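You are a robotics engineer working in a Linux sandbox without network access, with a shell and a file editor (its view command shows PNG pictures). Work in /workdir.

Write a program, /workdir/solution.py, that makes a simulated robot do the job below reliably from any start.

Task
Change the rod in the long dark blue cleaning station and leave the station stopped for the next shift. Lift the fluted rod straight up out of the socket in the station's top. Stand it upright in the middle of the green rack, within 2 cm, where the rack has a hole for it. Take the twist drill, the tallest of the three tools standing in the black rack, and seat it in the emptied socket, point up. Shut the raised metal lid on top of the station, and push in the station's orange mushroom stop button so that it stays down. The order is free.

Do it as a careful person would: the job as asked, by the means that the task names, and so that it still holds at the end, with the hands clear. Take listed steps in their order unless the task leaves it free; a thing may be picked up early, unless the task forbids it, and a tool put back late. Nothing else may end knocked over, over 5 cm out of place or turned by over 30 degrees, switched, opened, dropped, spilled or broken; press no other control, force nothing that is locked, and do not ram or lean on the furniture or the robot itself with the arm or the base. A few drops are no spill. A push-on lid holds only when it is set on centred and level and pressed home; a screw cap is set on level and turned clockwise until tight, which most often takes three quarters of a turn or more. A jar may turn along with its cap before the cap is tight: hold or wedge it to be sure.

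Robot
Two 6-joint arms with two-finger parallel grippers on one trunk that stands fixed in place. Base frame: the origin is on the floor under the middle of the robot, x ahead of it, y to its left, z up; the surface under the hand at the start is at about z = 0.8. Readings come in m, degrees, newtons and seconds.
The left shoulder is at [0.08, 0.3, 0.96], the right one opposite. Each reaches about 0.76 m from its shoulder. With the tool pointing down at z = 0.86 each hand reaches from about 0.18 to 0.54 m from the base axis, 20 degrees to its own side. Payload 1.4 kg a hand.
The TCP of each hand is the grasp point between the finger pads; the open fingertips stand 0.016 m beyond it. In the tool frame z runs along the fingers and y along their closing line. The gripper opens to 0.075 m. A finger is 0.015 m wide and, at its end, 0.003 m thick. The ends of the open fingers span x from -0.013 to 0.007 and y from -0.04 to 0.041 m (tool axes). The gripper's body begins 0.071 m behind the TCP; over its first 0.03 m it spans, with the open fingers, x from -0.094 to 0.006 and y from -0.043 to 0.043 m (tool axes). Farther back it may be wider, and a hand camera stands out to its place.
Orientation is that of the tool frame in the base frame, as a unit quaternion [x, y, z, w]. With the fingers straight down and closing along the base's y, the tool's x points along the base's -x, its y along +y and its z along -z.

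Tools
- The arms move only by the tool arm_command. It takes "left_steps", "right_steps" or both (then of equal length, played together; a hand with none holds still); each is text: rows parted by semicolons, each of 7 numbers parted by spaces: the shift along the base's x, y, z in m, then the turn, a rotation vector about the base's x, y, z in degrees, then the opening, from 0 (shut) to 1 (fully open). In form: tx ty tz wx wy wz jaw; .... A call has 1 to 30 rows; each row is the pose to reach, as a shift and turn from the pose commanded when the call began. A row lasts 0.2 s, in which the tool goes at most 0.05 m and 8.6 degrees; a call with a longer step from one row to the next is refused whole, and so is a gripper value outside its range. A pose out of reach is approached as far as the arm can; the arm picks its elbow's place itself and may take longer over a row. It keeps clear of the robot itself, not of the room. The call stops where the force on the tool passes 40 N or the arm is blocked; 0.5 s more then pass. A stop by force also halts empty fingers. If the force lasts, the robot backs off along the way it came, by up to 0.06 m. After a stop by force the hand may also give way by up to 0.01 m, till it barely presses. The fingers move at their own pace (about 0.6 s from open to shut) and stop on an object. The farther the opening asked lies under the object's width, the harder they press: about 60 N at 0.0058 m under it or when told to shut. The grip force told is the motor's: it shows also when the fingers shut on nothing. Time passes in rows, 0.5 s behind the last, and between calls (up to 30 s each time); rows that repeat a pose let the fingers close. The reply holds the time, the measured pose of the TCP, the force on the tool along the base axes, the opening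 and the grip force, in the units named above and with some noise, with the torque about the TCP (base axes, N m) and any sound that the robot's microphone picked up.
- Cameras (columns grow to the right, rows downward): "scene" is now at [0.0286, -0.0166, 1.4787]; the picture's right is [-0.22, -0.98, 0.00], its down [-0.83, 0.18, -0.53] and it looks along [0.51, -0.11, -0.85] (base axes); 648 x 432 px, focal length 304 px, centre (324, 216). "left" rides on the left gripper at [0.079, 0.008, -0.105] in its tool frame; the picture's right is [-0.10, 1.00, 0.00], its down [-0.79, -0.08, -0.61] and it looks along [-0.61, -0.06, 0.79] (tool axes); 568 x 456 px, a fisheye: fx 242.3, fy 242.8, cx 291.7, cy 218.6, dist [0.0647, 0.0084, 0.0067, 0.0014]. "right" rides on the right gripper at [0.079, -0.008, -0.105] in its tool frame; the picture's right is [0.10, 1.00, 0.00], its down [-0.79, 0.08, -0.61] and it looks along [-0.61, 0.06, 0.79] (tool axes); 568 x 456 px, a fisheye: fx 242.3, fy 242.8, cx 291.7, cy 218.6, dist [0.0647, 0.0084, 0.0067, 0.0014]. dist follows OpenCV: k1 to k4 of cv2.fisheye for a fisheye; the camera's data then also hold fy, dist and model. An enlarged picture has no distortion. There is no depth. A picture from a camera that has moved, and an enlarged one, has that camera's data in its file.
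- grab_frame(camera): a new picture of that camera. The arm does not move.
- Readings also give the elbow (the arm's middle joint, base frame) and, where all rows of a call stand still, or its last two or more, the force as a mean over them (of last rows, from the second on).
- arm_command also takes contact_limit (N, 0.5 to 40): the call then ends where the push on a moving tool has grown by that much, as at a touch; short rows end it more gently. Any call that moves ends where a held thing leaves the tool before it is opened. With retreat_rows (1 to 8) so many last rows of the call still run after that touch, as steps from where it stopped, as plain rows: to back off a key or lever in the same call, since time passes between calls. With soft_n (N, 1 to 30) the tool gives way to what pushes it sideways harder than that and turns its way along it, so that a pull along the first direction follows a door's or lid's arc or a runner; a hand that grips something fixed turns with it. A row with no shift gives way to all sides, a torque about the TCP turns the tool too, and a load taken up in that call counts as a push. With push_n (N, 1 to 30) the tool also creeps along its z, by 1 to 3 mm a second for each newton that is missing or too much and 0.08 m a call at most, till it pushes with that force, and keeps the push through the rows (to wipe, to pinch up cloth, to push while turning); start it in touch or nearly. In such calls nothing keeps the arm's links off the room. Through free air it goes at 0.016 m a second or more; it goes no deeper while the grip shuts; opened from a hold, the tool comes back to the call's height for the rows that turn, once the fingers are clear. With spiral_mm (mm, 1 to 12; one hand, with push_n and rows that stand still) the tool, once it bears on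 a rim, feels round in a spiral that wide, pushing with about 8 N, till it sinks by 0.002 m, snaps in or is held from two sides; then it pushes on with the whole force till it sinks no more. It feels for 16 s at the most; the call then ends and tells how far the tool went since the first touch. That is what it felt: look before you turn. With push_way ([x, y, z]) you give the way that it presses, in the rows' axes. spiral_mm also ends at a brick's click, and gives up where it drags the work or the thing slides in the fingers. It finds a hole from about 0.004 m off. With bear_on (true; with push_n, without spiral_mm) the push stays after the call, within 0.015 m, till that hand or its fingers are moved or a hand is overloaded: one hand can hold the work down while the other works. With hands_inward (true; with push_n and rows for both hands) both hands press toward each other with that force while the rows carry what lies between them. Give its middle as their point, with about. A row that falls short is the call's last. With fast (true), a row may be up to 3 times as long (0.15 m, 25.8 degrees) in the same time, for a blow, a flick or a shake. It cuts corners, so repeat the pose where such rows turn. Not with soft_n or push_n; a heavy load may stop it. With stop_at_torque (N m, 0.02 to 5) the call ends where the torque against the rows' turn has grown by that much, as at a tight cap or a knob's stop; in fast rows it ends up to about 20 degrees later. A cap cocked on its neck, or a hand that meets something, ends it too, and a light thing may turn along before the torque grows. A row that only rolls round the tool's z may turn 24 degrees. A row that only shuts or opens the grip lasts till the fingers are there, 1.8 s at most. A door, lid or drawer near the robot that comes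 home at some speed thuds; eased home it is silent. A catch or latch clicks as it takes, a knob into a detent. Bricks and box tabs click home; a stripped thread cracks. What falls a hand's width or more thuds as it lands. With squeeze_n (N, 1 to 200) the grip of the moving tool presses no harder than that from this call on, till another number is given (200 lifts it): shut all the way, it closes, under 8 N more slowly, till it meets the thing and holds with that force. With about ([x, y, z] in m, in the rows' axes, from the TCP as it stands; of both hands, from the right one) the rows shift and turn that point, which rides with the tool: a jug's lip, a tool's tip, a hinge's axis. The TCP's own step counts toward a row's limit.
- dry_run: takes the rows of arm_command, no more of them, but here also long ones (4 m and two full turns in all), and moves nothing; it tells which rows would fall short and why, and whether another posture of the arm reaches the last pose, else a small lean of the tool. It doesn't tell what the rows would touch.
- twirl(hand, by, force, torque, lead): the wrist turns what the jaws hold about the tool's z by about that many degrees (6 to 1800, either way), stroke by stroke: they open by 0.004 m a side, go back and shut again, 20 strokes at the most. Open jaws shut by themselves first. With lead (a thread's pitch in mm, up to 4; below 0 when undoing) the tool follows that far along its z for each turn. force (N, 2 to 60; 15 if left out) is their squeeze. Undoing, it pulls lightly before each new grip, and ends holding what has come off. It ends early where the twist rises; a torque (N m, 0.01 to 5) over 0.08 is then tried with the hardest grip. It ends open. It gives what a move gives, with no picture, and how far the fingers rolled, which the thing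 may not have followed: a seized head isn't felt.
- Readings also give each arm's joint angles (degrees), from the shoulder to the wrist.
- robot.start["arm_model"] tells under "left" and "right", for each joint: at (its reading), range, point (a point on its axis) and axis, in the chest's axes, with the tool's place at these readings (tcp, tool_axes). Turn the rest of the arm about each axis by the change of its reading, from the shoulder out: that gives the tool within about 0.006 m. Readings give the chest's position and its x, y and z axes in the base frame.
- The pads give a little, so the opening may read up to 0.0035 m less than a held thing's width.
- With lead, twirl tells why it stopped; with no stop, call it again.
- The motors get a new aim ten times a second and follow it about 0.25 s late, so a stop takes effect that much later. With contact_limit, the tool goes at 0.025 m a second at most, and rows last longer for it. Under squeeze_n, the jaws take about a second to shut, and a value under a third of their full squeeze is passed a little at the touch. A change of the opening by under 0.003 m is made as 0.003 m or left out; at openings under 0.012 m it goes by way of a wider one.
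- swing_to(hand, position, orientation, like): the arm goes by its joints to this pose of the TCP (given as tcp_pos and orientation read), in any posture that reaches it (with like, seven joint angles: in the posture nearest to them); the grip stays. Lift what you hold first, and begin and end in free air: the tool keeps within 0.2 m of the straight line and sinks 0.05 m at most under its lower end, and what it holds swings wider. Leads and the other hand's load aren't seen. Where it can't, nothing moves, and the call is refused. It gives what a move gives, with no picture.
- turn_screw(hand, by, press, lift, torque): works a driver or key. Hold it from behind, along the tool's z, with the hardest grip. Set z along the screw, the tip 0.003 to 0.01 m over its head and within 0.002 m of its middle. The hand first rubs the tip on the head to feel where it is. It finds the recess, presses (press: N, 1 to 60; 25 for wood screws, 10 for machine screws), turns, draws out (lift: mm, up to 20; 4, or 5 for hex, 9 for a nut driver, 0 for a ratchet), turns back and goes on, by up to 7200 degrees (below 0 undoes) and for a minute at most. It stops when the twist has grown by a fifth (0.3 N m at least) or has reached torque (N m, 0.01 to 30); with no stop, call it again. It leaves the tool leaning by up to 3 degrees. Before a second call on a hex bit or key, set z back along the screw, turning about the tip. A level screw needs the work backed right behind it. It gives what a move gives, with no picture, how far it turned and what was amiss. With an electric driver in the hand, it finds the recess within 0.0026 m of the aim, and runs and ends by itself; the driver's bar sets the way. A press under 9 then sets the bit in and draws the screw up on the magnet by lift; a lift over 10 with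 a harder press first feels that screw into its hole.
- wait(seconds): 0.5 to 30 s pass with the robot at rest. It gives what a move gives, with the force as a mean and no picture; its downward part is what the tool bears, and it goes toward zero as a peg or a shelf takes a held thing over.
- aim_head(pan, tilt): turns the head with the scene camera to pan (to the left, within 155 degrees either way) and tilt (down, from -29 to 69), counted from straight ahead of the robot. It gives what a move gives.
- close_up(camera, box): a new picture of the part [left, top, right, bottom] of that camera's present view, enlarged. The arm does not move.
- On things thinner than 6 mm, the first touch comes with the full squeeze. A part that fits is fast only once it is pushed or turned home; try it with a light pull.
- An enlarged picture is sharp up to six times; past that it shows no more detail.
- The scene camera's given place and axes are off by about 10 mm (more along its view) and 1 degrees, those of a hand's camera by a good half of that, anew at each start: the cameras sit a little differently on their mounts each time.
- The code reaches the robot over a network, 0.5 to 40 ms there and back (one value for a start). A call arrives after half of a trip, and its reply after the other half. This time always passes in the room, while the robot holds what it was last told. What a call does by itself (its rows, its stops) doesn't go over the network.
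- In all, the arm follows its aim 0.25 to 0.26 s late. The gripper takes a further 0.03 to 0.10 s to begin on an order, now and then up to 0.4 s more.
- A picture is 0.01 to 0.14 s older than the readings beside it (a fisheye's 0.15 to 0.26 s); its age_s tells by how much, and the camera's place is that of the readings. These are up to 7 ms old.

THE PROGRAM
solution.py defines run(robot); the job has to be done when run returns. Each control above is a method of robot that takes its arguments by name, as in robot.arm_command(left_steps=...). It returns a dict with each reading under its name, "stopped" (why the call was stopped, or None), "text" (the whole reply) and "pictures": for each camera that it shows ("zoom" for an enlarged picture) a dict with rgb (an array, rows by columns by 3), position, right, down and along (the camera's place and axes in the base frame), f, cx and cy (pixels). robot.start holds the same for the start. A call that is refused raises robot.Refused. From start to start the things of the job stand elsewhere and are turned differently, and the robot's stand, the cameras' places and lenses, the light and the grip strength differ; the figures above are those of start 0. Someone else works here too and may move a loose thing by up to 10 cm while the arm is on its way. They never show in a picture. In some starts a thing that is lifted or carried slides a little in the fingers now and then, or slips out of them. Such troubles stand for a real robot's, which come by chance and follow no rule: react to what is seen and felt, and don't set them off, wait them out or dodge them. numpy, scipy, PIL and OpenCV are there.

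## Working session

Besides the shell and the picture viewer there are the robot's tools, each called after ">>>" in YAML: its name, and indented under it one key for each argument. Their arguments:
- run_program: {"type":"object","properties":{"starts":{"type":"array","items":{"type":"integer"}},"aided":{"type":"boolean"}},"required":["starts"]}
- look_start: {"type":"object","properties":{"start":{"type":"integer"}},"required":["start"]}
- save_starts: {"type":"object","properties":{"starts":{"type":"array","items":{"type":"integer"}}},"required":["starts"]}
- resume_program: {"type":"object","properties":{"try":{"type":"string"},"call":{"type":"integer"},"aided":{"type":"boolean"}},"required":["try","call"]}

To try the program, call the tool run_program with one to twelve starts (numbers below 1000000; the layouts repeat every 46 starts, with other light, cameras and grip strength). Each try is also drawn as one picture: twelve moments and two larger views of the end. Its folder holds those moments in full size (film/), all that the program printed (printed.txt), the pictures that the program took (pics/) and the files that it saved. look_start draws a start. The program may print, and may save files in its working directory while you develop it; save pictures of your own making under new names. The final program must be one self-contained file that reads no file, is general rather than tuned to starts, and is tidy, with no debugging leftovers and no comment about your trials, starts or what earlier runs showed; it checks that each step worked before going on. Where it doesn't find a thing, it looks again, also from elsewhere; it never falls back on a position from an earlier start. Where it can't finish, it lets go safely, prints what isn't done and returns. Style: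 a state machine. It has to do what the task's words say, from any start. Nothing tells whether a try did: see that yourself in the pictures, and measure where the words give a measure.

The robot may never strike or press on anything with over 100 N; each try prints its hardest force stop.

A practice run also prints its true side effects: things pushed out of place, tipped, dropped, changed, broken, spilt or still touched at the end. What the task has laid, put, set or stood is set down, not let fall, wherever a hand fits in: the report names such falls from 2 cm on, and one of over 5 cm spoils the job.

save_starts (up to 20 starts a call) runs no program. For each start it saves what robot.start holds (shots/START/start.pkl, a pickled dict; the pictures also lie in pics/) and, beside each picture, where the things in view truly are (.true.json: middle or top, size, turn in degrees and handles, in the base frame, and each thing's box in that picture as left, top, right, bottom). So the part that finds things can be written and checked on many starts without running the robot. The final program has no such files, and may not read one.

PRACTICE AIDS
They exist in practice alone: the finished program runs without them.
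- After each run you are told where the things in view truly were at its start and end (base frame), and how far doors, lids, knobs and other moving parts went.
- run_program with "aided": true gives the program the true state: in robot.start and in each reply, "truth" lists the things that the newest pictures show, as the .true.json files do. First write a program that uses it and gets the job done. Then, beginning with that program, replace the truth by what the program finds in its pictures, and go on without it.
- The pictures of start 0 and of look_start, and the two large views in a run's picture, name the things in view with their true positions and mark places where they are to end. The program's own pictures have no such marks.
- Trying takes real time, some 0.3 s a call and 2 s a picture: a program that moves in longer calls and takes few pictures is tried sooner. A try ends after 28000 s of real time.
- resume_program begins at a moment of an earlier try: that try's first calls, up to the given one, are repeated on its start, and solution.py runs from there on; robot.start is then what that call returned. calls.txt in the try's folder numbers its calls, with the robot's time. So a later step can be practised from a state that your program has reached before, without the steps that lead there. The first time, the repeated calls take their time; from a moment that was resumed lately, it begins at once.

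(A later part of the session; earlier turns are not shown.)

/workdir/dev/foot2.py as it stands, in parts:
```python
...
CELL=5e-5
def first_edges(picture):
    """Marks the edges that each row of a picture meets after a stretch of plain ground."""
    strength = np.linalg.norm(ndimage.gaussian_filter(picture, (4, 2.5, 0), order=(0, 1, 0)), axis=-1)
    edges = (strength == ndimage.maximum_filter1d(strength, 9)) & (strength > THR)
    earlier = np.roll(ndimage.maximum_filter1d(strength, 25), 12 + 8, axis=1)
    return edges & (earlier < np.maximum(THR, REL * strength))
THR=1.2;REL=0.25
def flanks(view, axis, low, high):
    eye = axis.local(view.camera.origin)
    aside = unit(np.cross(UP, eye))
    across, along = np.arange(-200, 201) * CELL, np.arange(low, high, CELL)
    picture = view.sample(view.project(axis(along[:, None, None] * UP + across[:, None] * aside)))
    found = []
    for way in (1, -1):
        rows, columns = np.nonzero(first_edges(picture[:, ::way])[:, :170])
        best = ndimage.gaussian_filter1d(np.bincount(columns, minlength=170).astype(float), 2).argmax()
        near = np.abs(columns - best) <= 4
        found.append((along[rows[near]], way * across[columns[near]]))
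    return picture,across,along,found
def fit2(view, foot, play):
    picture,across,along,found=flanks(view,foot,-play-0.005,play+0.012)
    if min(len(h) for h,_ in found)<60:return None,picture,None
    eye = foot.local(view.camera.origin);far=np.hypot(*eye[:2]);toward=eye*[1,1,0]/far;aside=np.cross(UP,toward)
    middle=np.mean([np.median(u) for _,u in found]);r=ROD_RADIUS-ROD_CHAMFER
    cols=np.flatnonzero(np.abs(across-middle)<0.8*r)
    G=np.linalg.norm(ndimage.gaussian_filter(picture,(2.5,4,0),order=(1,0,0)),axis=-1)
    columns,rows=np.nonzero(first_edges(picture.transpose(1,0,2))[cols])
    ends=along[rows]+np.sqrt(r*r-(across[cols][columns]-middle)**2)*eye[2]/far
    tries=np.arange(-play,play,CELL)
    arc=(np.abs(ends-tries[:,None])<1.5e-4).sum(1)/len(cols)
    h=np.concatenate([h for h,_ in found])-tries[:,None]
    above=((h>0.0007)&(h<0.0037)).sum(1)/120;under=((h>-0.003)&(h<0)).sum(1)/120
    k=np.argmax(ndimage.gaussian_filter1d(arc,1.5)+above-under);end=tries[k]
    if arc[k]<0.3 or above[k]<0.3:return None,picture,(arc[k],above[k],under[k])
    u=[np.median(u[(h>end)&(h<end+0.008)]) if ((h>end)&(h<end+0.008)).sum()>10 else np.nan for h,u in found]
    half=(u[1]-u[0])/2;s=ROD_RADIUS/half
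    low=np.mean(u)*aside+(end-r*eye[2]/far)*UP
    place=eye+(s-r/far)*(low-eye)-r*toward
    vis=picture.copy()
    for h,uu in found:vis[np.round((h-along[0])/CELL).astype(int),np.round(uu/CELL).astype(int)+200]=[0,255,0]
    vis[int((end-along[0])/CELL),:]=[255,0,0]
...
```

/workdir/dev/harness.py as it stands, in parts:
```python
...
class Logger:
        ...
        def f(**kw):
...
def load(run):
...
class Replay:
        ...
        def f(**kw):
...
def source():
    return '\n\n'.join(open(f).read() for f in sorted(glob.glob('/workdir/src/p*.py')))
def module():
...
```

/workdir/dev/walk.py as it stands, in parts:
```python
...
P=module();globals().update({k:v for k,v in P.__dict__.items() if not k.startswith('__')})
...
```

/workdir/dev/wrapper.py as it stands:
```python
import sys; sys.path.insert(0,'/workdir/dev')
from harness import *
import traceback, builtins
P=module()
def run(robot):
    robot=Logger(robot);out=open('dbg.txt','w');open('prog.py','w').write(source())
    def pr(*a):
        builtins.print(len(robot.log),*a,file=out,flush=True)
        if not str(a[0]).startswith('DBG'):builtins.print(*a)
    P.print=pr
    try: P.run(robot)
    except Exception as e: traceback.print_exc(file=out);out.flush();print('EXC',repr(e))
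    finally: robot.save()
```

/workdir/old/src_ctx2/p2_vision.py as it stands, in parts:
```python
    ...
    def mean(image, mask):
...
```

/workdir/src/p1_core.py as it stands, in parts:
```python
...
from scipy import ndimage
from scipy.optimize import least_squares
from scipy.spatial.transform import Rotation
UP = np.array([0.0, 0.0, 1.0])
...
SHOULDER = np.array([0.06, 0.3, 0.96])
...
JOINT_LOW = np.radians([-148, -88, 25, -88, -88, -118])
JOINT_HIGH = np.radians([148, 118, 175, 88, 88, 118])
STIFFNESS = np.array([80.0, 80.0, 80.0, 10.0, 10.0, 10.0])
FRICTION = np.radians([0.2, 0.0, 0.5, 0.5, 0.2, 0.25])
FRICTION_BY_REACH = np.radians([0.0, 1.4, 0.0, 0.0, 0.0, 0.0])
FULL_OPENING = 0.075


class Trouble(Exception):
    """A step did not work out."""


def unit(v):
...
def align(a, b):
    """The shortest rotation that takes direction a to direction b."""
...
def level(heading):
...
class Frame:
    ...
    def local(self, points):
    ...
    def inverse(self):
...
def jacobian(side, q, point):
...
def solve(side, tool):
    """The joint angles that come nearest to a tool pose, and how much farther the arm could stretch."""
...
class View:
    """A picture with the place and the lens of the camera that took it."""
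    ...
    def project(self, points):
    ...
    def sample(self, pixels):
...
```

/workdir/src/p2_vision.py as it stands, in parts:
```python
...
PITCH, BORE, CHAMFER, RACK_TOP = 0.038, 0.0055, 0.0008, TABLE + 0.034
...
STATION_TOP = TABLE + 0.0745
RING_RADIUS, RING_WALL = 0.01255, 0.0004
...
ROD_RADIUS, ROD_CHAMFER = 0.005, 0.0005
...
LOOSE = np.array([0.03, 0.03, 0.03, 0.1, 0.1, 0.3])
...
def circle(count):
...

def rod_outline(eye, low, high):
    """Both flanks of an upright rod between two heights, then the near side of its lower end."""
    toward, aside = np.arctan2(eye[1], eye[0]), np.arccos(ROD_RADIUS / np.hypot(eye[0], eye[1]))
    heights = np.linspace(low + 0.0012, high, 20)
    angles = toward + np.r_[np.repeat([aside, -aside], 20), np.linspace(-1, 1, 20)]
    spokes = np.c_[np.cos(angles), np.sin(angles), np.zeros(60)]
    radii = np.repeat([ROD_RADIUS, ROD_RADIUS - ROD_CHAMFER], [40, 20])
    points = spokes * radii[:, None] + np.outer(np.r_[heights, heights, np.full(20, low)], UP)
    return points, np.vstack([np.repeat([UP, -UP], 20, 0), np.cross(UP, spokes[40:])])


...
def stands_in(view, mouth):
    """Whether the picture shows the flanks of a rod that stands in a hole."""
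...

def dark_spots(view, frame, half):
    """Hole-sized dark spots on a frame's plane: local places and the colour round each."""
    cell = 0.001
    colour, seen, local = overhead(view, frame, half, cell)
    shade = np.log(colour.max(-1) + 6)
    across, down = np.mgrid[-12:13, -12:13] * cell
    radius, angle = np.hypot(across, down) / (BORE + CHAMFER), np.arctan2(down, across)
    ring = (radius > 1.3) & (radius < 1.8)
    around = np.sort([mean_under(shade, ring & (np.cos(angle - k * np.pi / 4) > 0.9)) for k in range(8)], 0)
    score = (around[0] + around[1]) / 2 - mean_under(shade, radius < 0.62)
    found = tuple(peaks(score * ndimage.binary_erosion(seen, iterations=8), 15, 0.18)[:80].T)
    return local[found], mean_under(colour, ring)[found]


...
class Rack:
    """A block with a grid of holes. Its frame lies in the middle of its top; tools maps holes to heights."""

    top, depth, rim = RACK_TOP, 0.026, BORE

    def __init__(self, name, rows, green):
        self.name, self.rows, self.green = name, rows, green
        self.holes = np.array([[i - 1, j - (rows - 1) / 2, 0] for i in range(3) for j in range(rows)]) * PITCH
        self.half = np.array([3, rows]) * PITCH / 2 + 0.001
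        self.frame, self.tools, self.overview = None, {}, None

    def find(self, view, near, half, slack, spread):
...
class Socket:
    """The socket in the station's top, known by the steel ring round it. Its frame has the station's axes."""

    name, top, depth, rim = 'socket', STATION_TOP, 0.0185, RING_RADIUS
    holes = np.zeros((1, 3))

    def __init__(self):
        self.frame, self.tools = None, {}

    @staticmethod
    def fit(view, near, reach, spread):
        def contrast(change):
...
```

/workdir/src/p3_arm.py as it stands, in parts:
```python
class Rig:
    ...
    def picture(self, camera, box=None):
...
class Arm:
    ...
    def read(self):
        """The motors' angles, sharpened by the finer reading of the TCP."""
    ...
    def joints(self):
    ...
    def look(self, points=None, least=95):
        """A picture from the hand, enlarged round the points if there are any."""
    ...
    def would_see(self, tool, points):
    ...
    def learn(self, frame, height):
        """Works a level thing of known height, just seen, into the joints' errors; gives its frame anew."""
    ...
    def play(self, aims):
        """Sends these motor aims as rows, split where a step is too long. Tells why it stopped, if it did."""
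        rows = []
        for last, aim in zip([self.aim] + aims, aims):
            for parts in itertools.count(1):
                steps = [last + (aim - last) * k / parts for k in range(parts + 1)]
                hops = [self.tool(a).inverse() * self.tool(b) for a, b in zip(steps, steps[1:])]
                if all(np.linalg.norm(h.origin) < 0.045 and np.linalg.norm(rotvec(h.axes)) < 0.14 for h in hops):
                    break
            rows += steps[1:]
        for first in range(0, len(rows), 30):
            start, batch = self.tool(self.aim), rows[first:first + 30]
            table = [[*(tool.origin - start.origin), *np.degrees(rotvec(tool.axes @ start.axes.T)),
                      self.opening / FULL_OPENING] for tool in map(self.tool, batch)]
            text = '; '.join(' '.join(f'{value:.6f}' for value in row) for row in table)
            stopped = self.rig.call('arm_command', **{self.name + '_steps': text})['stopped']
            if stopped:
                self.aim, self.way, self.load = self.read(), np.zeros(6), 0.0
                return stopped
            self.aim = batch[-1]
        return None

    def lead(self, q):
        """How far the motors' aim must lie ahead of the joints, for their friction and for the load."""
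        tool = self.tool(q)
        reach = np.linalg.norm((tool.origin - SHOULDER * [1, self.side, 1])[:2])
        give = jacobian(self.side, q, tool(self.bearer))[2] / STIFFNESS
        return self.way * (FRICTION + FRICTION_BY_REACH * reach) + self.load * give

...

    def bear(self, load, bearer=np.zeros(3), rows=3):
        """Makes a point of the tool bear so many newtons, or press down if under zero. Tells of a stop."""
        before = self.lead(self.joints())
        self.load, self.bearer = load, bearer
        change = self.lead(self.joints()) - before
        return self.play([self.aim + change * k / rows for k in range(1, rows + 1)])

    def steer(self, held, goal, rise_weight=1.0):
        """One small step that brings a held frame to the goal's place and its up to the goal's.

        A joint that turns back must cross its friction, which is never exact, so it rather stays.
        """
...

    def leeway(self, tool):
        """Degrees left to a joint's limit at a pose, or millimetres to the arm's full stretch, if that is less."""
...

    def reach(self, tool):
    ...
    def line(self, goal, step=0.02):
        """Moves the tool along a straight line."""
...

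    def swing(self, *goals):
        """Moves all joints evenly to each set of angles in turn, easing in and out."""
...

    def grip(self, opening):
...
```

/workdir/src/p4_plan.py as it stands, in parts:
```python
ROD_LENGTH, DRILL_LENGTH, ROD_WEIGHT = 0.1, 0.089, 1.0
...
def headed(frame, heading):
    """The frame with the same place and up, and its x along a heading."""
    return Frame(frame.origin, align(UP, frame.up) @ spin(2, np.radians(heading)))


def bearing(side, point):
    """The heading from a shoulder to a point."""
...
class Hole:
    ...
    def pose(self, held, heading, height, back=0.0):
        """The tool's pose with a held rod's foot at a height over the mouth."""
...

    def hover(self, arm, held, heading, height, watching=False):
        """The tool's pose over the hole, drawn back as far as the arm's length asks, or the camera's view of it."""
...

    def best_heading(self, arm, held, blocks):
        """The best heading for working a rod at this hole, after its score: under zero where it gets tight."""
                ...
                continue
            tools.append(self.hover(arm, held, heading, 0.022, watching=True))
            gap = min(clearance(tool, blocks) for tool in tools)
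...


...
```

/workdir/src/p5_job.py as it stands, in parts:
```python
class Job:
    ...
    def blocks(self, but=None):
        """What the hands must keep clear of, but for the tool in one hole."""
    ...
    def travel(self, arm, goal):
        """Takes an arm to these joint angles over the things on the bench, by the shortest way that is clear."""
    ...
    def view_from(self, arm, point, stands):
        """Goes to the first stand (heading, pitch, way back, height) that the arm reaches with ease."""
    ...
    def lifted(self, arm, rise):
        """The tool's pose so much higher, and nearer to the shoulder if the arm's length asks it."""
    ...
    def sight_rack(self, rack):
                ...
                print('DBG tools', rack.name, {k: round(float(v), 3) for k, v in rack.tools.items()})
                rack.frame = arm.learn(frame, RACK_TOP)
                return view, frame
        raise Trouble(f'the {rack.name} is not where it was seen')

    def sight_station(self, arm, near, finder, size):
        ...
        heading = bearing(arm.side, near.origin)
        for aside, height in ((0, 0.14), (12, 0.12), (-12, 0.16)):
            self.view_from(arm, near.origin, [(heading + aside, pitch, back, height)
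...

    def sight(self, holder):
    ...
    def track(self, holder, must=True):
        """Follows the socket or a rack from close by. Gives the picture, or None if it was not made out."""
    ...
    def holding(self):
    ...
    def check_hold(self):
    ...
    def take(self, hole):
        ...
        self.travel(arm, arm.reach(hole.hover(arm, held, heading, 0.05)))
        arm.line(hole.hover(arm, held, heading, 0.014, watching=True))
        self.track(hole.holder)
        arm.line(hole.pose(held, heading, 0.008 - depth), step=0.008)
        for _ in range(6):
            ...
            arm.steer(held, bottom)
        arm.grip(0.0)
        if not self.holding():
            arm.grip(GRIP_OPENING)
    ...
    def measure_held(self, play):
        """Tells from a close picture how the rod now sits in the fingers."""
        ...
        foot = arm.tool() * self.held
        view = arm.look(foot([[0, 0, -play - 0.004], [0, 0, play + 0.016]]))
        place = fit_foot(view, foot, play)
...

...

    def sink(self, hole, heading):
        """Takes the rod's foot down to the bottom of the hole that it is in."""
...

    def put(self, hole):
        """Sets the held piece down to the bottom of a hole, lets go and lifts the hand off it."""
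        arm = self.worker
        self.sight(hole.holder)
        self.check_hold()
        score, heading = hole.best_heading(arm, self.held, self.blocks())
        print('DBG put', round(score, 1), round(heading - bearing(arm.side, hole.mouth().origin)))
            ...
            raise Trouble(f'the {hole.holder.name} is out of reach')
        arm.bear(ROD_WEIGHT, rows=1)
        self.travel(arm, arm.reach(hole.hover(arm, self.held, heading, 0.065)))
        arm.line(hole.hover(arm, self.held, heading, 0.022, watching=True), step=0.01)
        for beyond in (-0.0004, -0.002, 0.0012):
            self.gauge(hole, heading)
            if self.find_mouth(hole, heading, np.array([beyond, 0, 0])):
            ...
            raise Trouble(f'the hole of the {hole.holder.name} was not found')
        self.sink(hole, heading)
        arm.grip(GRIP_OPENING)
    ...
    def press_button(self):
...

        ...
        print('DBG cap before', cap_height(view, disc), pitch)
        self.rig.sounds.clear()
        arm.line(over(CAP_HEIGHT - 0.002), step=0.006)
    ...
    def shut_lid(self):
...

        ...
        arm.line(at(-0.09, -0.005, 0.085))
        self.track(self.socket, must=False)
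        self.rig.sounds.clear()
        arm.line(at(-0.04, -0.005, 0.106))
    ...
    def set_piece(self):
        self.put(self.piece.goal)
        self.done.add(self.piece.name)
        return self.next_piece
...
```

```bash
cd /workdir/dev; python3 - <<'E'
import sys,types,pickle
m=types.ModuleType('old')
class Frame:pass
m.Frame=Frame;sys.modules['old']=m
D=pickle.load(open('feet.pkl','rb'))
for d in D:
    if hasattr(d['old'],'origin'):d['old']=d['old'].origin
pickle.dump(D,open('feet.pkl','wb'))
E
sed -i "s/play=play,old=out)/play=play,old=getattr(out,'origin',out))/" feet.py; python3 foot2.py 2>&1 | tail -60
```

```text
12 018_start1 126 0.014 old None new [0.1 1.6 0.5] [1.   0.98 0.  ]
13 018_start1 129 0.014 old None new [0.1 1.5 0.5] [1.   0.98 0.  ]
14 018_start1 132 0.014 old None new [0.1 1.5 0.5] [1.   0.99 0.  ]
15 018_start1 135 0.014 old None new [-0.5  1.6  0.7] [1.   0.98 0.  ]
16 018_start1 138 0.014 old None new [0.1 1.4 0.5] [1.   0.98 0.  ]
17 018_start1 141 0.014 old None new [0.1 1.4 0.5] [1.   0.99 0.  ]
19 018_start12 84 0.014 old None new [ 7.2 -0.6 -3.4] [0.94 1.   0.02]
20 018_start12 87 0.014 old None new [ 7.9 -0.8 -3.4] [0.92 1.   0.02]
21 018_start12 90 0.014 old None new [ 7.2 -0.9 -3.6] [0.69 1.   0.02]
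22 018_start12 93 0.014 old None new [ 7.2 -0.8 -3.4] [0.67 1.   0.02]
23 018_start12 96 0.014 old None new [ 7.9 -0.7 -3.4] [0.97 0.88 0.03]
24 018_start12 99 0.014 old None new [ 7.2 -0.9 -3. ] [0.89 0.91 0.02]
25 018_start12 102 0.014 old None new [ 7.2 -0.8 -3.1] [0.95 1.   0.02]
26 018_start12 105 0.014 old None new [ 7.2 -0.7 -3. ] [0.9  1.   0.02]
27 018_start12 108 0.014 old None new [ 7.2 -1.  -3.3] [0.65 1.   0.02]
28 018_start12 111 0.014 old None new [ 7.2 -0.7 -2.9] [0.9  0.91 0.02]
29 018_start12 114 0.014 old None new [ 7.2 -0.6 -2.8] [0.88 0.91 0.02]
30 018_start12 117 0.014 old None new [ 7.2 -1.  -3. ] [0.92 1.   0.02]
31 018_start12 120 0.014 old None new [ 7.2 -0.9 -3. ] [0.92 1.   0.02]
32 018_start12 123 0.014 old None new [ 7.2 -1.1 -3. ] [0.92 1.   0.02]
33 018_start12 126 0.014 old None new [ 7.2 -0.9 -3.1] [0.9  1.   0.02]
34 018_start12 129 0.014 old None new [ 7.2 -0.9 -3.1] [0.88 1.   0.02]
35 018_start12 132 0.014 old None new [ 7.2 -0.8 -3.1] [0.85 1.   0.02]
36 018_start12 135 0.014 old None new [ 7.2 -0.8 -3.1] [0.94 1.   0.02]
37 018_start12 138 0.014 old None new [ 7.2 -0.8 -3.1] [0.94 1.   0.03]
38 018_start12 141 0.014 old None new [ 7.2 -0.8 -3. ] [0.94 1.   0.02]
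39 018_start12 144 0.014 old None new [ 7.2 -0.8 -3. ] [0.92 1.   0.02]
40 018_start12 147 0.014 old None new [ 7.9 -0.8 -3.4] [0.93 1.   0.02]
41 018_start12 150 0.014 old None new [ 7.2 -0.9 -3. ] [0.9  1.   0.02]
42 018_start12 153 0.014 old None new [ 7.2 -0.9 -3.1] [0.87 1.   0.02]
43 018_start12 156 0.014 old None new [ 7.2 -0.9 -3.1] [0.88 1.   0.03]
44 018_start12 159 0.014 old None new [ 7.2 -0.9 -3.1] [0.87 1.   0.02]
45 018_start12 162 0.014 old None new [ 7.9 -0.9 -3.3] [0.95 1.   0.02]
46 018_start12 165 0.014 old None new [ 7.2 -0.8 -3. ] [0.86 1.   0.02]
47 018_start12 168 0.014 old None new [ 7.2 -0.9 -3.1] [0.94 0.78 0.02]
48 018_start12 171 0.014 old None new None [0.24 1.   0.04]
49 018_start12 174 0.014 old None new [ 7.2 -0.6 -3.2] [0.92 1.   0.02]
50 018_start12 177 0.014 old None new [ 7.2 -0.6 -3.2] [0.9  1.   0.02]
51 018_start12 180 0.014 old None new [ 7.2 -0.7 -3.2] [0.88 1.   0.02]
52 018_start12 183 0.014 old None new [ 7.2 -1.1 -3.1] [0.92 1.   0.03]
53 018_start12 186 0.014 old None new [ 7.2 -1.1 -3.1] [0.92 1.   0.02]
54 018_start12 189 0.014 old None new [ 7.2 -1.1 -3.1] [0.9  1.   0.02]
55 018_start12 192 0.014 old None new [ 7.9 -1.2 -3.4] [0.96 1.   0.02]
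56 018_start12 195 0.014 old None new [ 7.2 -1.2 -3. ] [0.93 1.   0.03]
57 018_start12 198 0.014 old None new [ 7.2 -1.1 -2.9] [0.95 1.   0.02]
58 018_start12 201 0.014 old None new [ 7.2 -1.1 -2.9] [0.92 1.   0.02]
59 018_start12 204 0.014 old None new [ 7.2 -1.2 -2.8] [0.88 1.   0.02]
60 018_start12 207 0.014 old None new [ 7.9 -1.1 -3.2] [0.86 1.   0.02]
61 018_start12 210 0.014 old None new [ 7.9 -1.1 -3.2] [0.85 0.99 0.02]
62 018_start12 213 0.014 old None new [ 7.2 -1.1 -2.8] [0.97 0.98 0.02]
63 018_start12 216 0.014 old None new [ 7.2 -1.2 -2.7] [0.93 0.98 0.02]
65 018_start8 91 0.004 old [-0.4  0.1  0.1] new [-0.7  0.1 -1.4] [0.38 0.86 0.12]
68 019_start1 86 0.014 old None new None [0.47 0.18 0.05]
71 019_start1 141 0.005 old None new [-0.6  0.2  0.1] [1. 1. 0.]
80 019_start27 86 0.014 old None new [0.7 1.2 0.1] [0.4 1.  0. ]
82 019_start27 139 0.014 old [12.1  0.2 -3.7] new [-2.6  0.3  0.4] [0.86 1.   0.  ]
86 019_start5 144 0.014 old None new None [0.28 0.81 0.06]
87 019_start5 147 0.02 old [-2.9 -0.7  0.1] new None [0.07 1.   0.01]
91 017_start8 85 0.08662634544012719 old None new [ 2.  -0.1 -0.9] [0.38 0.9  0.02]
23 [-0.2071 -0.0081 -0.0926] [0.2868 0.0257 0.3516]
```

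```bash
cd /workdir; python3 - <<'E'
import re
def sub(path,a,b,new):
    s=open(path).read();i=s.index(a);j=s.index(b,i) if b else len(s)
    open(path,'w').write(s[:i]+new+s[j:])
def rep(path,a,b):
    s=open(path).read();assert s.count(a)==1,(a,s.count(a));open(path,'w').write(s.replace(a,b))
V='src/p2_vision.py'
sub(V,'def rod_outline(','def dark_spots(','''def first_edges(picture):
    """Rows and columns of the edges that the rows of a picture meet after a stretch of plain ground."""
    strength = np.linalg.norm(ndimage.gaussian_filter(picture, (4, 2.5, 0), order=(0, 1, 0)), axis=-1)
    earlier = np.roll(ndimage.maximum_filter1d(strength, 25), 20, axis=1)
    return np.nonzero((strength == ndimage.maximum_filter1d(strength, 9))
                      & (strength > 1.2) & (earlier < np.maximum(1.2, strength / 4)))


class Silhouette:
    """The outline of a mirroring rod that stands near a frame's z axis, on the plane there that faces the camera."""

    cell = 0.00005

    def __init__(self, view, frame, low, high):
        self.eye = frame.local(view.camera.origin)
        self.aside = unit(np.cross(UP, self.eye))
        self.across, self.along = np.arange(-200, 201) * self.cell, np.arange(low, high, self.cell)
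        plane = self.along[:, None, None] * UP + self.across[:, None] * self.aside
        self.picture = view.sample(view.project(frame(plane)))
        self.flanks = []
        for way in (1, -1):
            rows, columns = first_edges(self.picture[:, ::way][:, :170])
            votes = ndimage.gaussian_filter1d(np.bincount(columns, minlength=170).astype(float), 2)
            straight = np.abs(columns - votes.argmax()) <= 4
            self.flanks.append((self.along[rows[straight]], way * self.across[columns[straight]]))

    def shares(self, low, high):
        """How much of each flank is seen between two heights."""
        return np.array([np.sum((along > low) & (along < high)) for along, _ in self.flanks]) * self.cell / (high - low)

    def sides(self, low, high):
        return np.array([across[(along > low) & (along < high)].mean() for along, across in self.flanks])

    def stands(self):
        """Whether a rod runs through the whole picture."""
        ends = self.along[[0, -1]]
        print('DBG stands', self.shares(*ends), [np.round(1000 * np.median(f[1]), 1) for f in self.flanks if len(f[1])])
        return self.shares(*ends).min() > 0.25 and abs(np.ptp(self.sides(*ends)) - 2 * ROD_RADIUS) < 0.0012

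    def foot(self):
        """The middle of the rod's lower end, or None if it is not made out. The rod's width tells its distance."""
        if self.shares(*self.along[[0, -1]]).min() < 0.08:
            return None
        distance, radius = np.hypot(*self.eye[:2]), ROD_RADIUS - ROD_CHAMFER
        offsets = self.across - self.sides(*self.along[[0, -1]]).mean()
        inner = np.abs(offsets) < 0.8 * radius
        columns, rows = first_edges(self.picture.transpose(1, 0, 2)[inner])
        slope = self.eye[2] / distance
        votes = self.along[rows] + slope * np.sqrt(radius ** 2 - offsets[inner][columns] ** 2)
        ends = self.along[60:-160]
        arc = np.sum(np.abs(votes - ends[:, None]) < 3 * self.cell, 1) / inner.sum()
        begins = [np.mean(self.shares(end + 0.0007, end + 0.0037) - self.shares(end - 0.003, end)) for end in ends]
        best = np.argmax(ndimage.gaussian_filter1d(arc, 1.5) + begins)
        end = ends[best]
        print('DBG foot', round(arc[best], 2), round(begins[best], 2), self.shares(end, end + 0.008))
        if min(arc[best], begins[best]) < 0.3 or self.shares(end, end + 0.008).min() < 0.15:
            return None
        sides = self.sides(end, end + 0.008)
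        lowest = sides.mean() * self.aside + (end - slope * radius) * UP
        nearest = self.eye + (2 * ROD_RADIUS / np.ptp(sides) - radius / distance) * (lowest - self.eye)
        return nearest - radius * np.cross(self.aside, UP)


''')
rep(V,"top, depth, rim = RACK_TOP, 0.026, BORE","depth, rim = 0.026, BORE")
rep(V,"name, top, depth, rim = 'socket', STATION_TOP, 0.0185, RING_RADIUS","name, depth, rim = 'socket', 0.0185, RING_RADIUS")
E
cd dev; cat > foot3.py <<'E'
from walk import *
P.print=lambda *a:None
import foot2
D=pickle.load(open('feet.pkl','rb'));out=[]
for n,d in enumerate(D):
    p=dict(d['pic']);p['rgb']=cv2.imdecode(p['rgb'],1);v=View(p);foot=Frame(*d['foot']);play=max(d['play'],0.005)
    t=time.time();new=Silhouette(v,foot,-play-0.003,play+0.008).foot();t=time.time()-t
    out.append((d['run'],None if new is None else 1000*new))
    if n in(0,1,2,12,13,14,15,19,20,21,22,23,48) or n>63:print(n,d['run'],d['i'],round(play,3),None if new is None else (1000*new).round(1),None if d['old'] is None else (1000*foot.local(d['old'])).round(1),round(t,2))
a=np.array([p for r,p in out if r=='018_start12' and p is not None]);print(len(a),a.mean(0),a.std(0))
E
python3 foot3.py
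```

```text
0 018_start1 90 0.014 [0.3 1.2 0.3] None 0.1
1 018_start1 93 0.014 [-0.2  1.6  0.4] None 0.08
2 018_start1 96 0.014 [0.2 1.5 0.4] None 0.08
12 018_start1 126 0.014 [-0.1  1.7  0.5] None 0.08
13 018_start1 129 0.014 [0.1 1.5 0.5] None 0.08
14 018_start1 132 0.014 [-0.   1.6  0.5] None 0.08
15 018_start1 135 0.014 [-0.1  1.6  0.5] None 0.08
19 018_start12 84 0.014 [ 6.8 -0.6 -3.3] None 0.08
20 018_start12 87 0.014 [ 7.8 -0.8 -3.3] None 0.08
21 018_start12 90 0.014 [ 7.3 -0.9 -3.6] None 0.08
22 018_start12 93 0.014 [ 7.3 -0.8 -3.5] None 0.08
23 018_start12 96 0.014 [ 7.5 -0.7 -3.2] None 0.08
48 018_start12 171 0.014 None None 0.08
64 018_start8 88 0.014 [0.7 0.1 0.1] [0.9 0.1 0.3] 0.08
65 018_start8 91 0.005 [-0.4  0.1 -1.5] [-0.4  0.1  0.1] 0.04
66 018_start8 141 0.014 [-0.4  0.4 -0.5] [-0.6  0.4 -0.1] 0.08
67 018_start8 144 0.005 [-0.5  0.2 -0.5] [-0.3  0.2  0.2] 0.04
68 019_start1 86 0.014 [1.  1.5 0.3] None 0.08
69 019_start1 89 0.02 [1.  1.3 0.1] [1.5 1.3 0. ] 0.12
70 019_start1 138 0.014 [-0.9  0.4 -0.5] [-0.9  0.4 -0.5] 0.08
71 019_start1 141 0.005 [-0.2  0.1 -0. ] None 0.04
72 019_start1 144 0.02 [-0.1  0.1 -0.1] [-0.   0.1 -0.1] 0.11
73 019_start1 147 0.005 [-0.4  0.   0. ] [-0.6  0.   0.1] 0.05
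74 019_start12 88 0.014 [ 5.5 -0.8  0.5] [ 5.4 -0.8  0.6] 0.08
75 019_start12 91 0.005 [ 0.5 -0.   0.3] [0.8 0.  0.2] 0.04
76 019_start12 140 0.014 [-0.6 -0.4  0.1] [-0.6 -0.4  0.1] 0.08
77 019_start12 143 0.005 [-0.   0.1 -0.8] [-0.   0.2 -0.8] 0.04
78 019_start25 85 0.014 [ 0.4 -0.2  0.1] [ 0.6 -0.2  0. ] 0.08
79 019_start25 88 0.005 [-0.2  0.4  0.2] [0.  0.4 0.1] 0.04
80 019_start27 86 0.014 [0.4 1.2 0.2] None 0.08
81 019_start27 89 0.02 [0.4 1.1 0.3] [0.5 1.1 0.3] 0.11
82 019_start27 139 0.014 [-2.5  0.3  0.3] [12.1  0.2 -3.7] 0.08
83 019_start5 81 0.014 [-0.1 -0.6  0.4] [ 0.3 -0.6  0.2] 0.08
84 019_start5 84 0.005 [0.2 0.2 0.3] [0.4 0.2 0.2] 0.04
85 019_start5 114 0.014 [-0.3 -0.1 -0.1] [-0.4 -0.1 -0.1] 0.08
86 019_start5 144 0.014 None None 0.08
87 019_start5 147 0.02 None [-2.9 -0.7  0.1] 0.1
88 019_start5 206 0.014 [-0.8  0.4  0.4] [-0.9  0.4  0.4] 0.09
89 019_start5 209 0.005 [-0.2 -0.4  0.2] [-0.4 -0.5  0.2] 0.04
90 019_start5 212 0.005 [ 0.2  0.3 -0.4] [ 0.2  0.3 -0.4] 0.05
91 017_start8 85 0.087 [ 2.4 -0.1 -1.1] None 0.51
92 017_start8 88 0.087 [ 1.3  0.1 -0.1] [2.2 0.2 0.2] 0.4
44 [ 7.5009 -0.8827 -3.1971] [0.157  0.1678 0.1297]
```

```bash
cd /workdir/dev; cat > foot4.py <<'E'
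from walk import *
D=pickle.load(open('feet.pkl','rb'));ims=[]
for n in map(int,sys.argv[1:]):
    d=D[n];p=dict(d['pic']);p['rgb']=cv2.imdecode(p['rgb'],1);v=View(p);foot=Frame(*d['foot']);play=0.007
    s=Silhouette(v,foot,-play-0.003,play+0.008);s.foot();im=np.ascontiguousarray(np.clip(s.picture[...,::-1]*1.4,0,255).astype(np.uint8))
    c,r=first_edges(s.picture.transpose(1,0,2));im[r,c]=[0,0,255]
    for h,u in s.flanks:im[np.round((h-s.along[0])/s.cell).astype(int),np.round(u/s.cell).astype(int)+200]=[0,255,0]
    ims.append(im[::-1])
cv2.imwrite('/workdir/pics/m.png',np.hstack(ims))
E
python3 foot4.py 87 48 65
```

```text
DBG foot 0.06 1.0 [0.9938 1.    ]
DBG foot 0.25 0.94 [0.8 1. ]
DBG foot 0.38 0.73 [0.8625 0.8562]
```

View /workdir/pics/m.png

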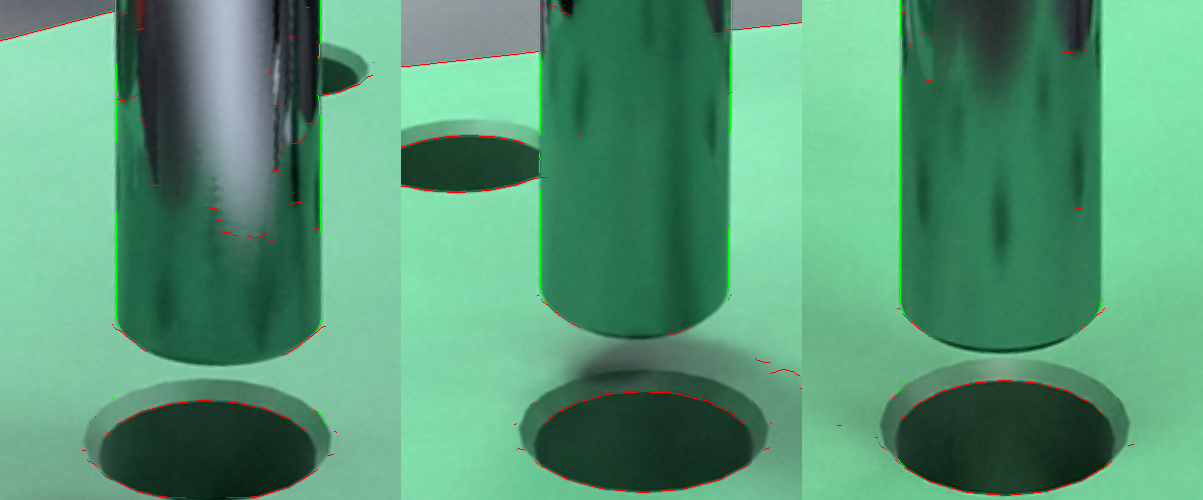

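```bash
cd /workdir; cat > dev/ed.py <<'E'
def sub(path,a,b,new):
    path='/workdir/src/'+path;s=open(path).read();assert s.count(a)==1,(a,s.count(a));i=s.index(a);j=s.index(b,i) if b else len(s)
    open(path,'w').write(s[:i]+new+s[j:])
def rep(path,a,b):
    path='/workdir/src/'+path;s=open(path).read();assert s.count(a)==1,(a,s.count(a));open(path,'w').write(s.replace(a,b))
C,V,A,L,J='p1_core.py','p2_vision.py','p3_arm.py','p4_plan.py','p5_job.py'
E
cd dev; python3 - <<'E'
from ed import *
rep(V,'def first_edges(picture):','def first_edges(picture, plain):')
rep(V,'meet after a stretch of plain ground.','meet after so many cells of plain ground.')
rep(V,'maximum_filter1d(strength, 25), 20, axis=1)','maximum_filter1d(strength, plain), plain // 2 + 8, axis=1)')
rep(V,'first_edges(self.picture[:, ::way][:, :170])','first_edges(self.picture[:, ::way][:, :170], 25)')
rep(V,'first_edges(self.picture.transpose(1, 0, 2)[inner])','first_edges(self.picture.transpose(1, 0, 2)[inner], 1)')

rep(C,'from scipy.optimize import least_squares','from scipy.optimize import least_squares, lsq_linear')
rep(C,'FULL_OPENING = 0.075\n','''FULL_OPENING = 0.075

# The way from which each joint comes to a fine position, and how far it draws back to do so.
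APPROACH = np.array([1, 1, -1, 1, 1, 1])
RUN_UP = np.radians([0.6, 0.0, 0.7, 0.7, 0.7, 0.7])
''')
rep(A,'''        rows = []
        for last, aim''','''        rows, aims = [], [np.clip(aim, JOINT_LOW, JOINT_HIGH) for aim in aims]
        for last, aim''')
sub(A,'    def lead(self, q):','    def bear(','''    def move(self, aims):
        stopped = self.play(aims + aims[-1:])
        if stopped:
            raise Trouble(f'the {self.name} arm was stopped: {stopped}')

    def friction(self, q):
        return FRICTION + FRICTION_BY_REACH * np.linalg.norm((self.tool(q).origin - SHOULDER * [1, self.side, 1])[:2])

    def lead(self, q):
        """How far the motors' aim must lie ahead of the joints, for their friction and for the load."""
        give = jacobian(self.side, q, self.tool(q)(self.bearer))[2] / STIFFNESS
        return self.way * self.friction(q) + self.load * give

    def follow(self, path, afresh=False):
        """Takes the joints along a path.

        What the motors now lag beyond their lead is kept up on short moves, and dropped if the move starts afresh.
        """
        at, aims = self.joints(), []
        lag = 0 if afresh else np.clip(self.aim - self.read() - self.lead(at), -0.035, 0.035)
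        for q in path:
            moving = np.abs(q - at) > 0.001
            self.way = np.where(moving, np.sign(q - at), self.way)
            at = np.where(moving, q, at)
            aims.append(at - self.bias + lag + self.lead(at))
        self.move(aims)

''')
sub(A,'    def steer(','    def leeway(','''    def dip(self):
        """The turn of the shoulder joint that lowers the TCP by one unit."""
        return np.eye(6)[1] / -jacobian(self.side, self.joints(), self.tool().origin)[2, 1]

    def lower(self, depth):
        """Goes on down from a fine position by the shoulder joint alone, so that no joint turns back."""
        self.move([self.aim + self.dip() * depth * part for part in (0.5, 1)])

    def approach(self, aim):
        """Draws back from a motor aim and comes down to it, so that friction and play act alike each time."""
        q, dip = self.joints(), self.dip()
        back = -APPROACH * RUN_UP
        back = back + dip * (jacobian(self.side, q, self.tool().origin)[2] @ back)
        slack, above = 2 * APPROACH * self.friction(q), aim - 0.01 * dip
        self.way = APPROACH
        self.move([above - slack * (dip != 0), above + back - slack, above + back - slack, above, (above + aim) / 2, aim])

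    def steer(self, held, goal, gain=1.0):
        """Brings a held frame nearer to the goal's place and, as far as the arm allows, its up to the goal's."""
        q = self.joints()
        foot = self.tool() * held
        weights = np.array([1, 1, 1, 0.03, 0.03])
        miss = np.r_[goal.origin - foot.origin, np.cross(foot.up, goal.up)[:2]] * weights
        moves = jacobian(self.side, q, foot.origin)[:5] * weights[:, None]
        effort = np.diag([0.02, 0.02, 0.02, 0.015, 0.015, 0.03])
        change = lsq_linear(np.vstack([moves, effort]), np.r_[gain * miss, np.zeros(6)], method='bvls',
                            bounds=(JOINT_LOW - self.aim, JOINT_HIGH - self.aim)).x
        self.approach(self.aim + change + (APPROACH - self.way) * self.friction(q))

''')
rep(A,'''    def swing(self, *goals):''','''    def arrive(self, goal, step=0.02):
        """Moves along a straight line, and makes up for what the soft joints fall short."""
        for _ in range(3):
            self.line(goal, step)
            if np.linalg.norm(self.tool().origin - goal.origin) < 0.005:
                break

    def swing(self, *goals):''')

sub(L,'    def hover(','    def best_heading(','''    def hover(self, arm, held, heading, height, lowest=None):
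        """The tool's pose over the hole, drawn back as far as the arm's length asks.

        Given a lowest height, it also goes back and down till the camera has the hole in view.
        """
        rim = self.mouth()(circle(8) * self.holder.rim)
        for back in np.arange(0, 0.06, 0.003):
            tool = self.pose(held, heading, height if lowest is None else max(height - 0.6 * back, lowest), back)
            if solve(arm.side, tool)[1] > 0.003 and (lowest is None or arm.would_see(tool, rim)):
                break
        return tool

''')
rep(L,'self.hover(arm, held, heading, 0.022, watching=True)','self.hover(arm, held, heading, 0.022, 0.012)')

rep(J,'''                rack.frame = arm.learn(frame, RACK_TOP)
                return view, frame
''','''                rack.frame = frame if self.piece else arm.learn(frame, RACK_TOP)
                return
''')
sub(J,'        for aside, height in ((0, 0.14)','                return Frame(frame.origin','''        for aside, height in ((0.035, 0.14), (-0.035, 0.12), (0.0, 0.16)):
            self.view_from(arm, near.origin + arm.side * aside * level(heading + 90),
                           [(heading, pitch, back, height) for back in (0.11, 0.14, 0.17) for pitch in (35, 28)])
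            frame = finder(arm.look(near(circle(8) * 0.1)), near, 0.08, LOOSE)
            frame = frame and finder(arm.look(frame(circle(8) * size)), frame, 0.01, LOOSE)
            if frame:
                frame = frame if self.piece else arm.learn(frame, STATION_TOP)
''')
sub(J,'        arm.line(hole.hover(arm, held, heading, 0.014, watching=True))\n        self.track(hole.holder)\n        arm.line(hole.pose','        arm.grip(0.0)\n        if not self.holding()','''        arm.arrive(hole.hover(arm, held, heading, 0.014, 0.0))
        self.track(hole.holder)
        arm.line(hole.pose(held, heading, 0.008 - depth), step=0.008)
        for gain in (1.0, 1.0, 0.7, 0.7, 0.7, 0.7):
            self.track(hole.holder, must=False)
            bottom = hole.mouth(heading) * Frame(-depth * UP)
            foot = bottom.inverse() * arm.tool() * held
            print('DBG pick', np.round(1000 * foot.origin, 1), np.round(np.degrees(foot.up[:2]), 1))
            if np.abs(foot.origin / [0.0025, 0.0015, 0.0025]).max() < 1 and np.abs(foot.up[:2]).max() < 0.035:
                break
            arm.steer(held, bottom, gain)
''')
sub(J,'        view = arm.look(foot([[0, 0, -play','    def sink(','''        view = arm.look(foot([[0, 0, -play - 0.004], [0, 0, play + 0.012]]))
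        place = Silhouette(view, foot, -play - 0.003, play + 0.008).foot()
        print('DBG slid', place if place is None else np.round(1000 * place, 1))
        if place is None:
            return False
        up = unit(self.held.local(np.zeros(3))[2] * UP - place)
        self.held = self.held * Frame(place, align(UP, up))
        return True

    def come_over(self, hole):
        """Brings the held rod over a hole and measures how it has slid in the fingers. Gives the heading."""
        arm = self.worker
        for _ in range(3):
            planned = self.held
            score, heading = hole.best_heading(arm, planned, self.blocks())
            print('DBG put', round(score, 1), round(heading - bearing(arm.side, hole.mouth().origin)))
            if score < -8:
                raise Trouble(f'the {hole.holder.name} is out of reach with this grasp')
            self.travel(arm, arm.reach(hole.hover(arm, planned, heading, 0.065)))
            arm.arrive(hole.hover(arm, planned, heading, 0.022, 0.012), step=0.01)
            self.check_hold()
            self.track(hole.holder)
            self.measure_held(0.016)
            if self.held.up @ planned.up > np.cos(0.045):
                break
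            arm.line(self.lifted(arm, 0.03))
        return heading

    def find_mouth(self, hole, heading, aim):
        """Steers the held rod's foot to just over a place in a hole's mouth and lowers it. Tells whether it went in."""
        arm = self.worker
        for step, gain in enumerate((1.0, 1.0, 1.0, 0.7, 0.7, 0.7, 0.7)):
            mouth = hole.mouth(heading)
            descent = jacobian(arm.side, arm.joints(), mouth.origin)[:3] @ arm.dip() @ mouth.axes
            arm.steer(self.held, mouth * Frame(aim - (0.005 if step else 0.009) * descent), gain)
            self.check_hold()
            self.track(hole.holder)
            if not step:
                self.measure_held(0.012)
            foot = self.foot(hole, heading)
            height = foot.origin[2]
            off = foot.origin + max(height, 0) * descent - aim
            print('DBG seek', np.round(1000 * off[:2], 1), np.round(1000 * height, 1), np.round(np.degrees(foot.up[:2]), 1))
            if height < -0.0025 or (np.linalg.norm(off[:2]) < 0.001 and height < 0.01 and np.abs(foot.up[:2]).max() < 0.05):
                break
        above = arm.aim
        for depth in (max(height, 0) + 0.004, 0.004, 0.003):
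            arm.lower(depth)
            self.track(hole.holder, must=False)
            print('DBG down', np.round(1000 * self.foot(hole, heading).origin, 1))
            if self.foot(hole, heading).origin[2] < -0.003:
                return True
        arm.approach(above)
        return False

''')
sub(J,'        self.sight(hole.holder)\n        self.check_hold()\n        score','        self.sink(hole','''        arm.bear(ROD_WEIGHT, rows=1)
        heading = self.come_over(hole)
        if not any(self.find_mouth(hole, heading, np.array([beyond, 0, 0])) for beyond in (0, 0, -0.0012, 0.0012)):
            raise Trouble(f'the hole of the {hole.holder.name} was not found')
''')
rep(J,'''        arm.line(hole.hover(arm, held, heading, 0.014, watching=True))
        standing = stands_in(self.track(hole.holder), hole.mouth(heading))
''','''        arm.arrive(hole.hover(arm, held, heading, 0.014, 0.006))
        standing = Silhouette(self.track(hole.holder), hole.mouth(heading), 0.003, 0.014).stands()
''')
rep(J,'''        self.track(self.socket, must=False)
        self.rig.sounds.clear()''','''        self.rig.sounds.clear()''')
rep(J,'''        self.put(self.piece.goal)
''','''        if self.piece.goal.holder is not self.socket or self.failures['set_piece']:
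            self.sight(self.piece.goal.holder)
        self.put(self.piece.goal)
''')
E
python3 foot3.py | grep -E "None [N0]|^(48|65|86|87|82|44) "; cp wrapper.py ../solution.py; python3 -c "
from walk import *"; python3 -m pyflakes /tmp/prog_$(ls -t /tmp | grep prog_ | head -1 | sed 's/prog_//') 2>&1 | head
```

```text
0 018_start1 90 0.014 [0.3 1.2 0.3] None 0.1
1 018_start1 93 0.014 [-0.2  1.6  0.4] None 0.08
2 018_start1 96 0.014 [0.2 1.5 0.4] None 0.08
12 018_start1 126 0.014 [-0.1  1.7  0.5] None 0.08
13 018_start1 129 0.014 [0.1 1.5 0.5] None 0.08
14 018_start1 132 0.014 [-0.   1.6  0.5] None 0.08
15 018_start1 135 0.014 [-0.1  1.6  0.5] None 0.09
19 018_start12 84 0.014 [ 6.8 -0.6 -3.3] None 0.09
20 018_start12 87 0.014 [ 7.8 -0.8 -3.3] None 0.09
21 018_start12 90 0.014 [ 7.3 -0.9 -3.6] None 0.09
22 018_start12 93 0.014 [ 7.3 -0.8 -3.5] None 0.09
23 018_start12 96 0.014 [ 7.5 -0.7 -3.2] None 0.09
48 018_start12 171 0.014 [ 7.6 -1.3 -3.3] None 0.08
65 018_start8 91 0.005 [-0.6  0.1 -0.1] [-0.4  0.1  0.1] 0.03
68 019_start1 86 0.014 [1.  1.5 0.3] None 0.07
71 019_start1 141 0.005 [-0.2  0.1 -0. ] None 0.04
80 019_start27 86 0.014 [0.4 1.2 0.2] None 0.08
82 019_start27 139 0.014 [-2.5  0.3  0.3] [12.1  0.2 -3.7] 0.08
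86 019_start5 144 0.014 [-3.2 -0.5  0.3] None 0.08
87 019_start5 147 0.02 [-2.9 -0.7  0. ] [-2.9 -0.7  0.1] 0.11
91 017_start8 85 0.087 [ 2.5 -0.1 -0.3] None 0.47
python3.13: No module named pyflakes
```

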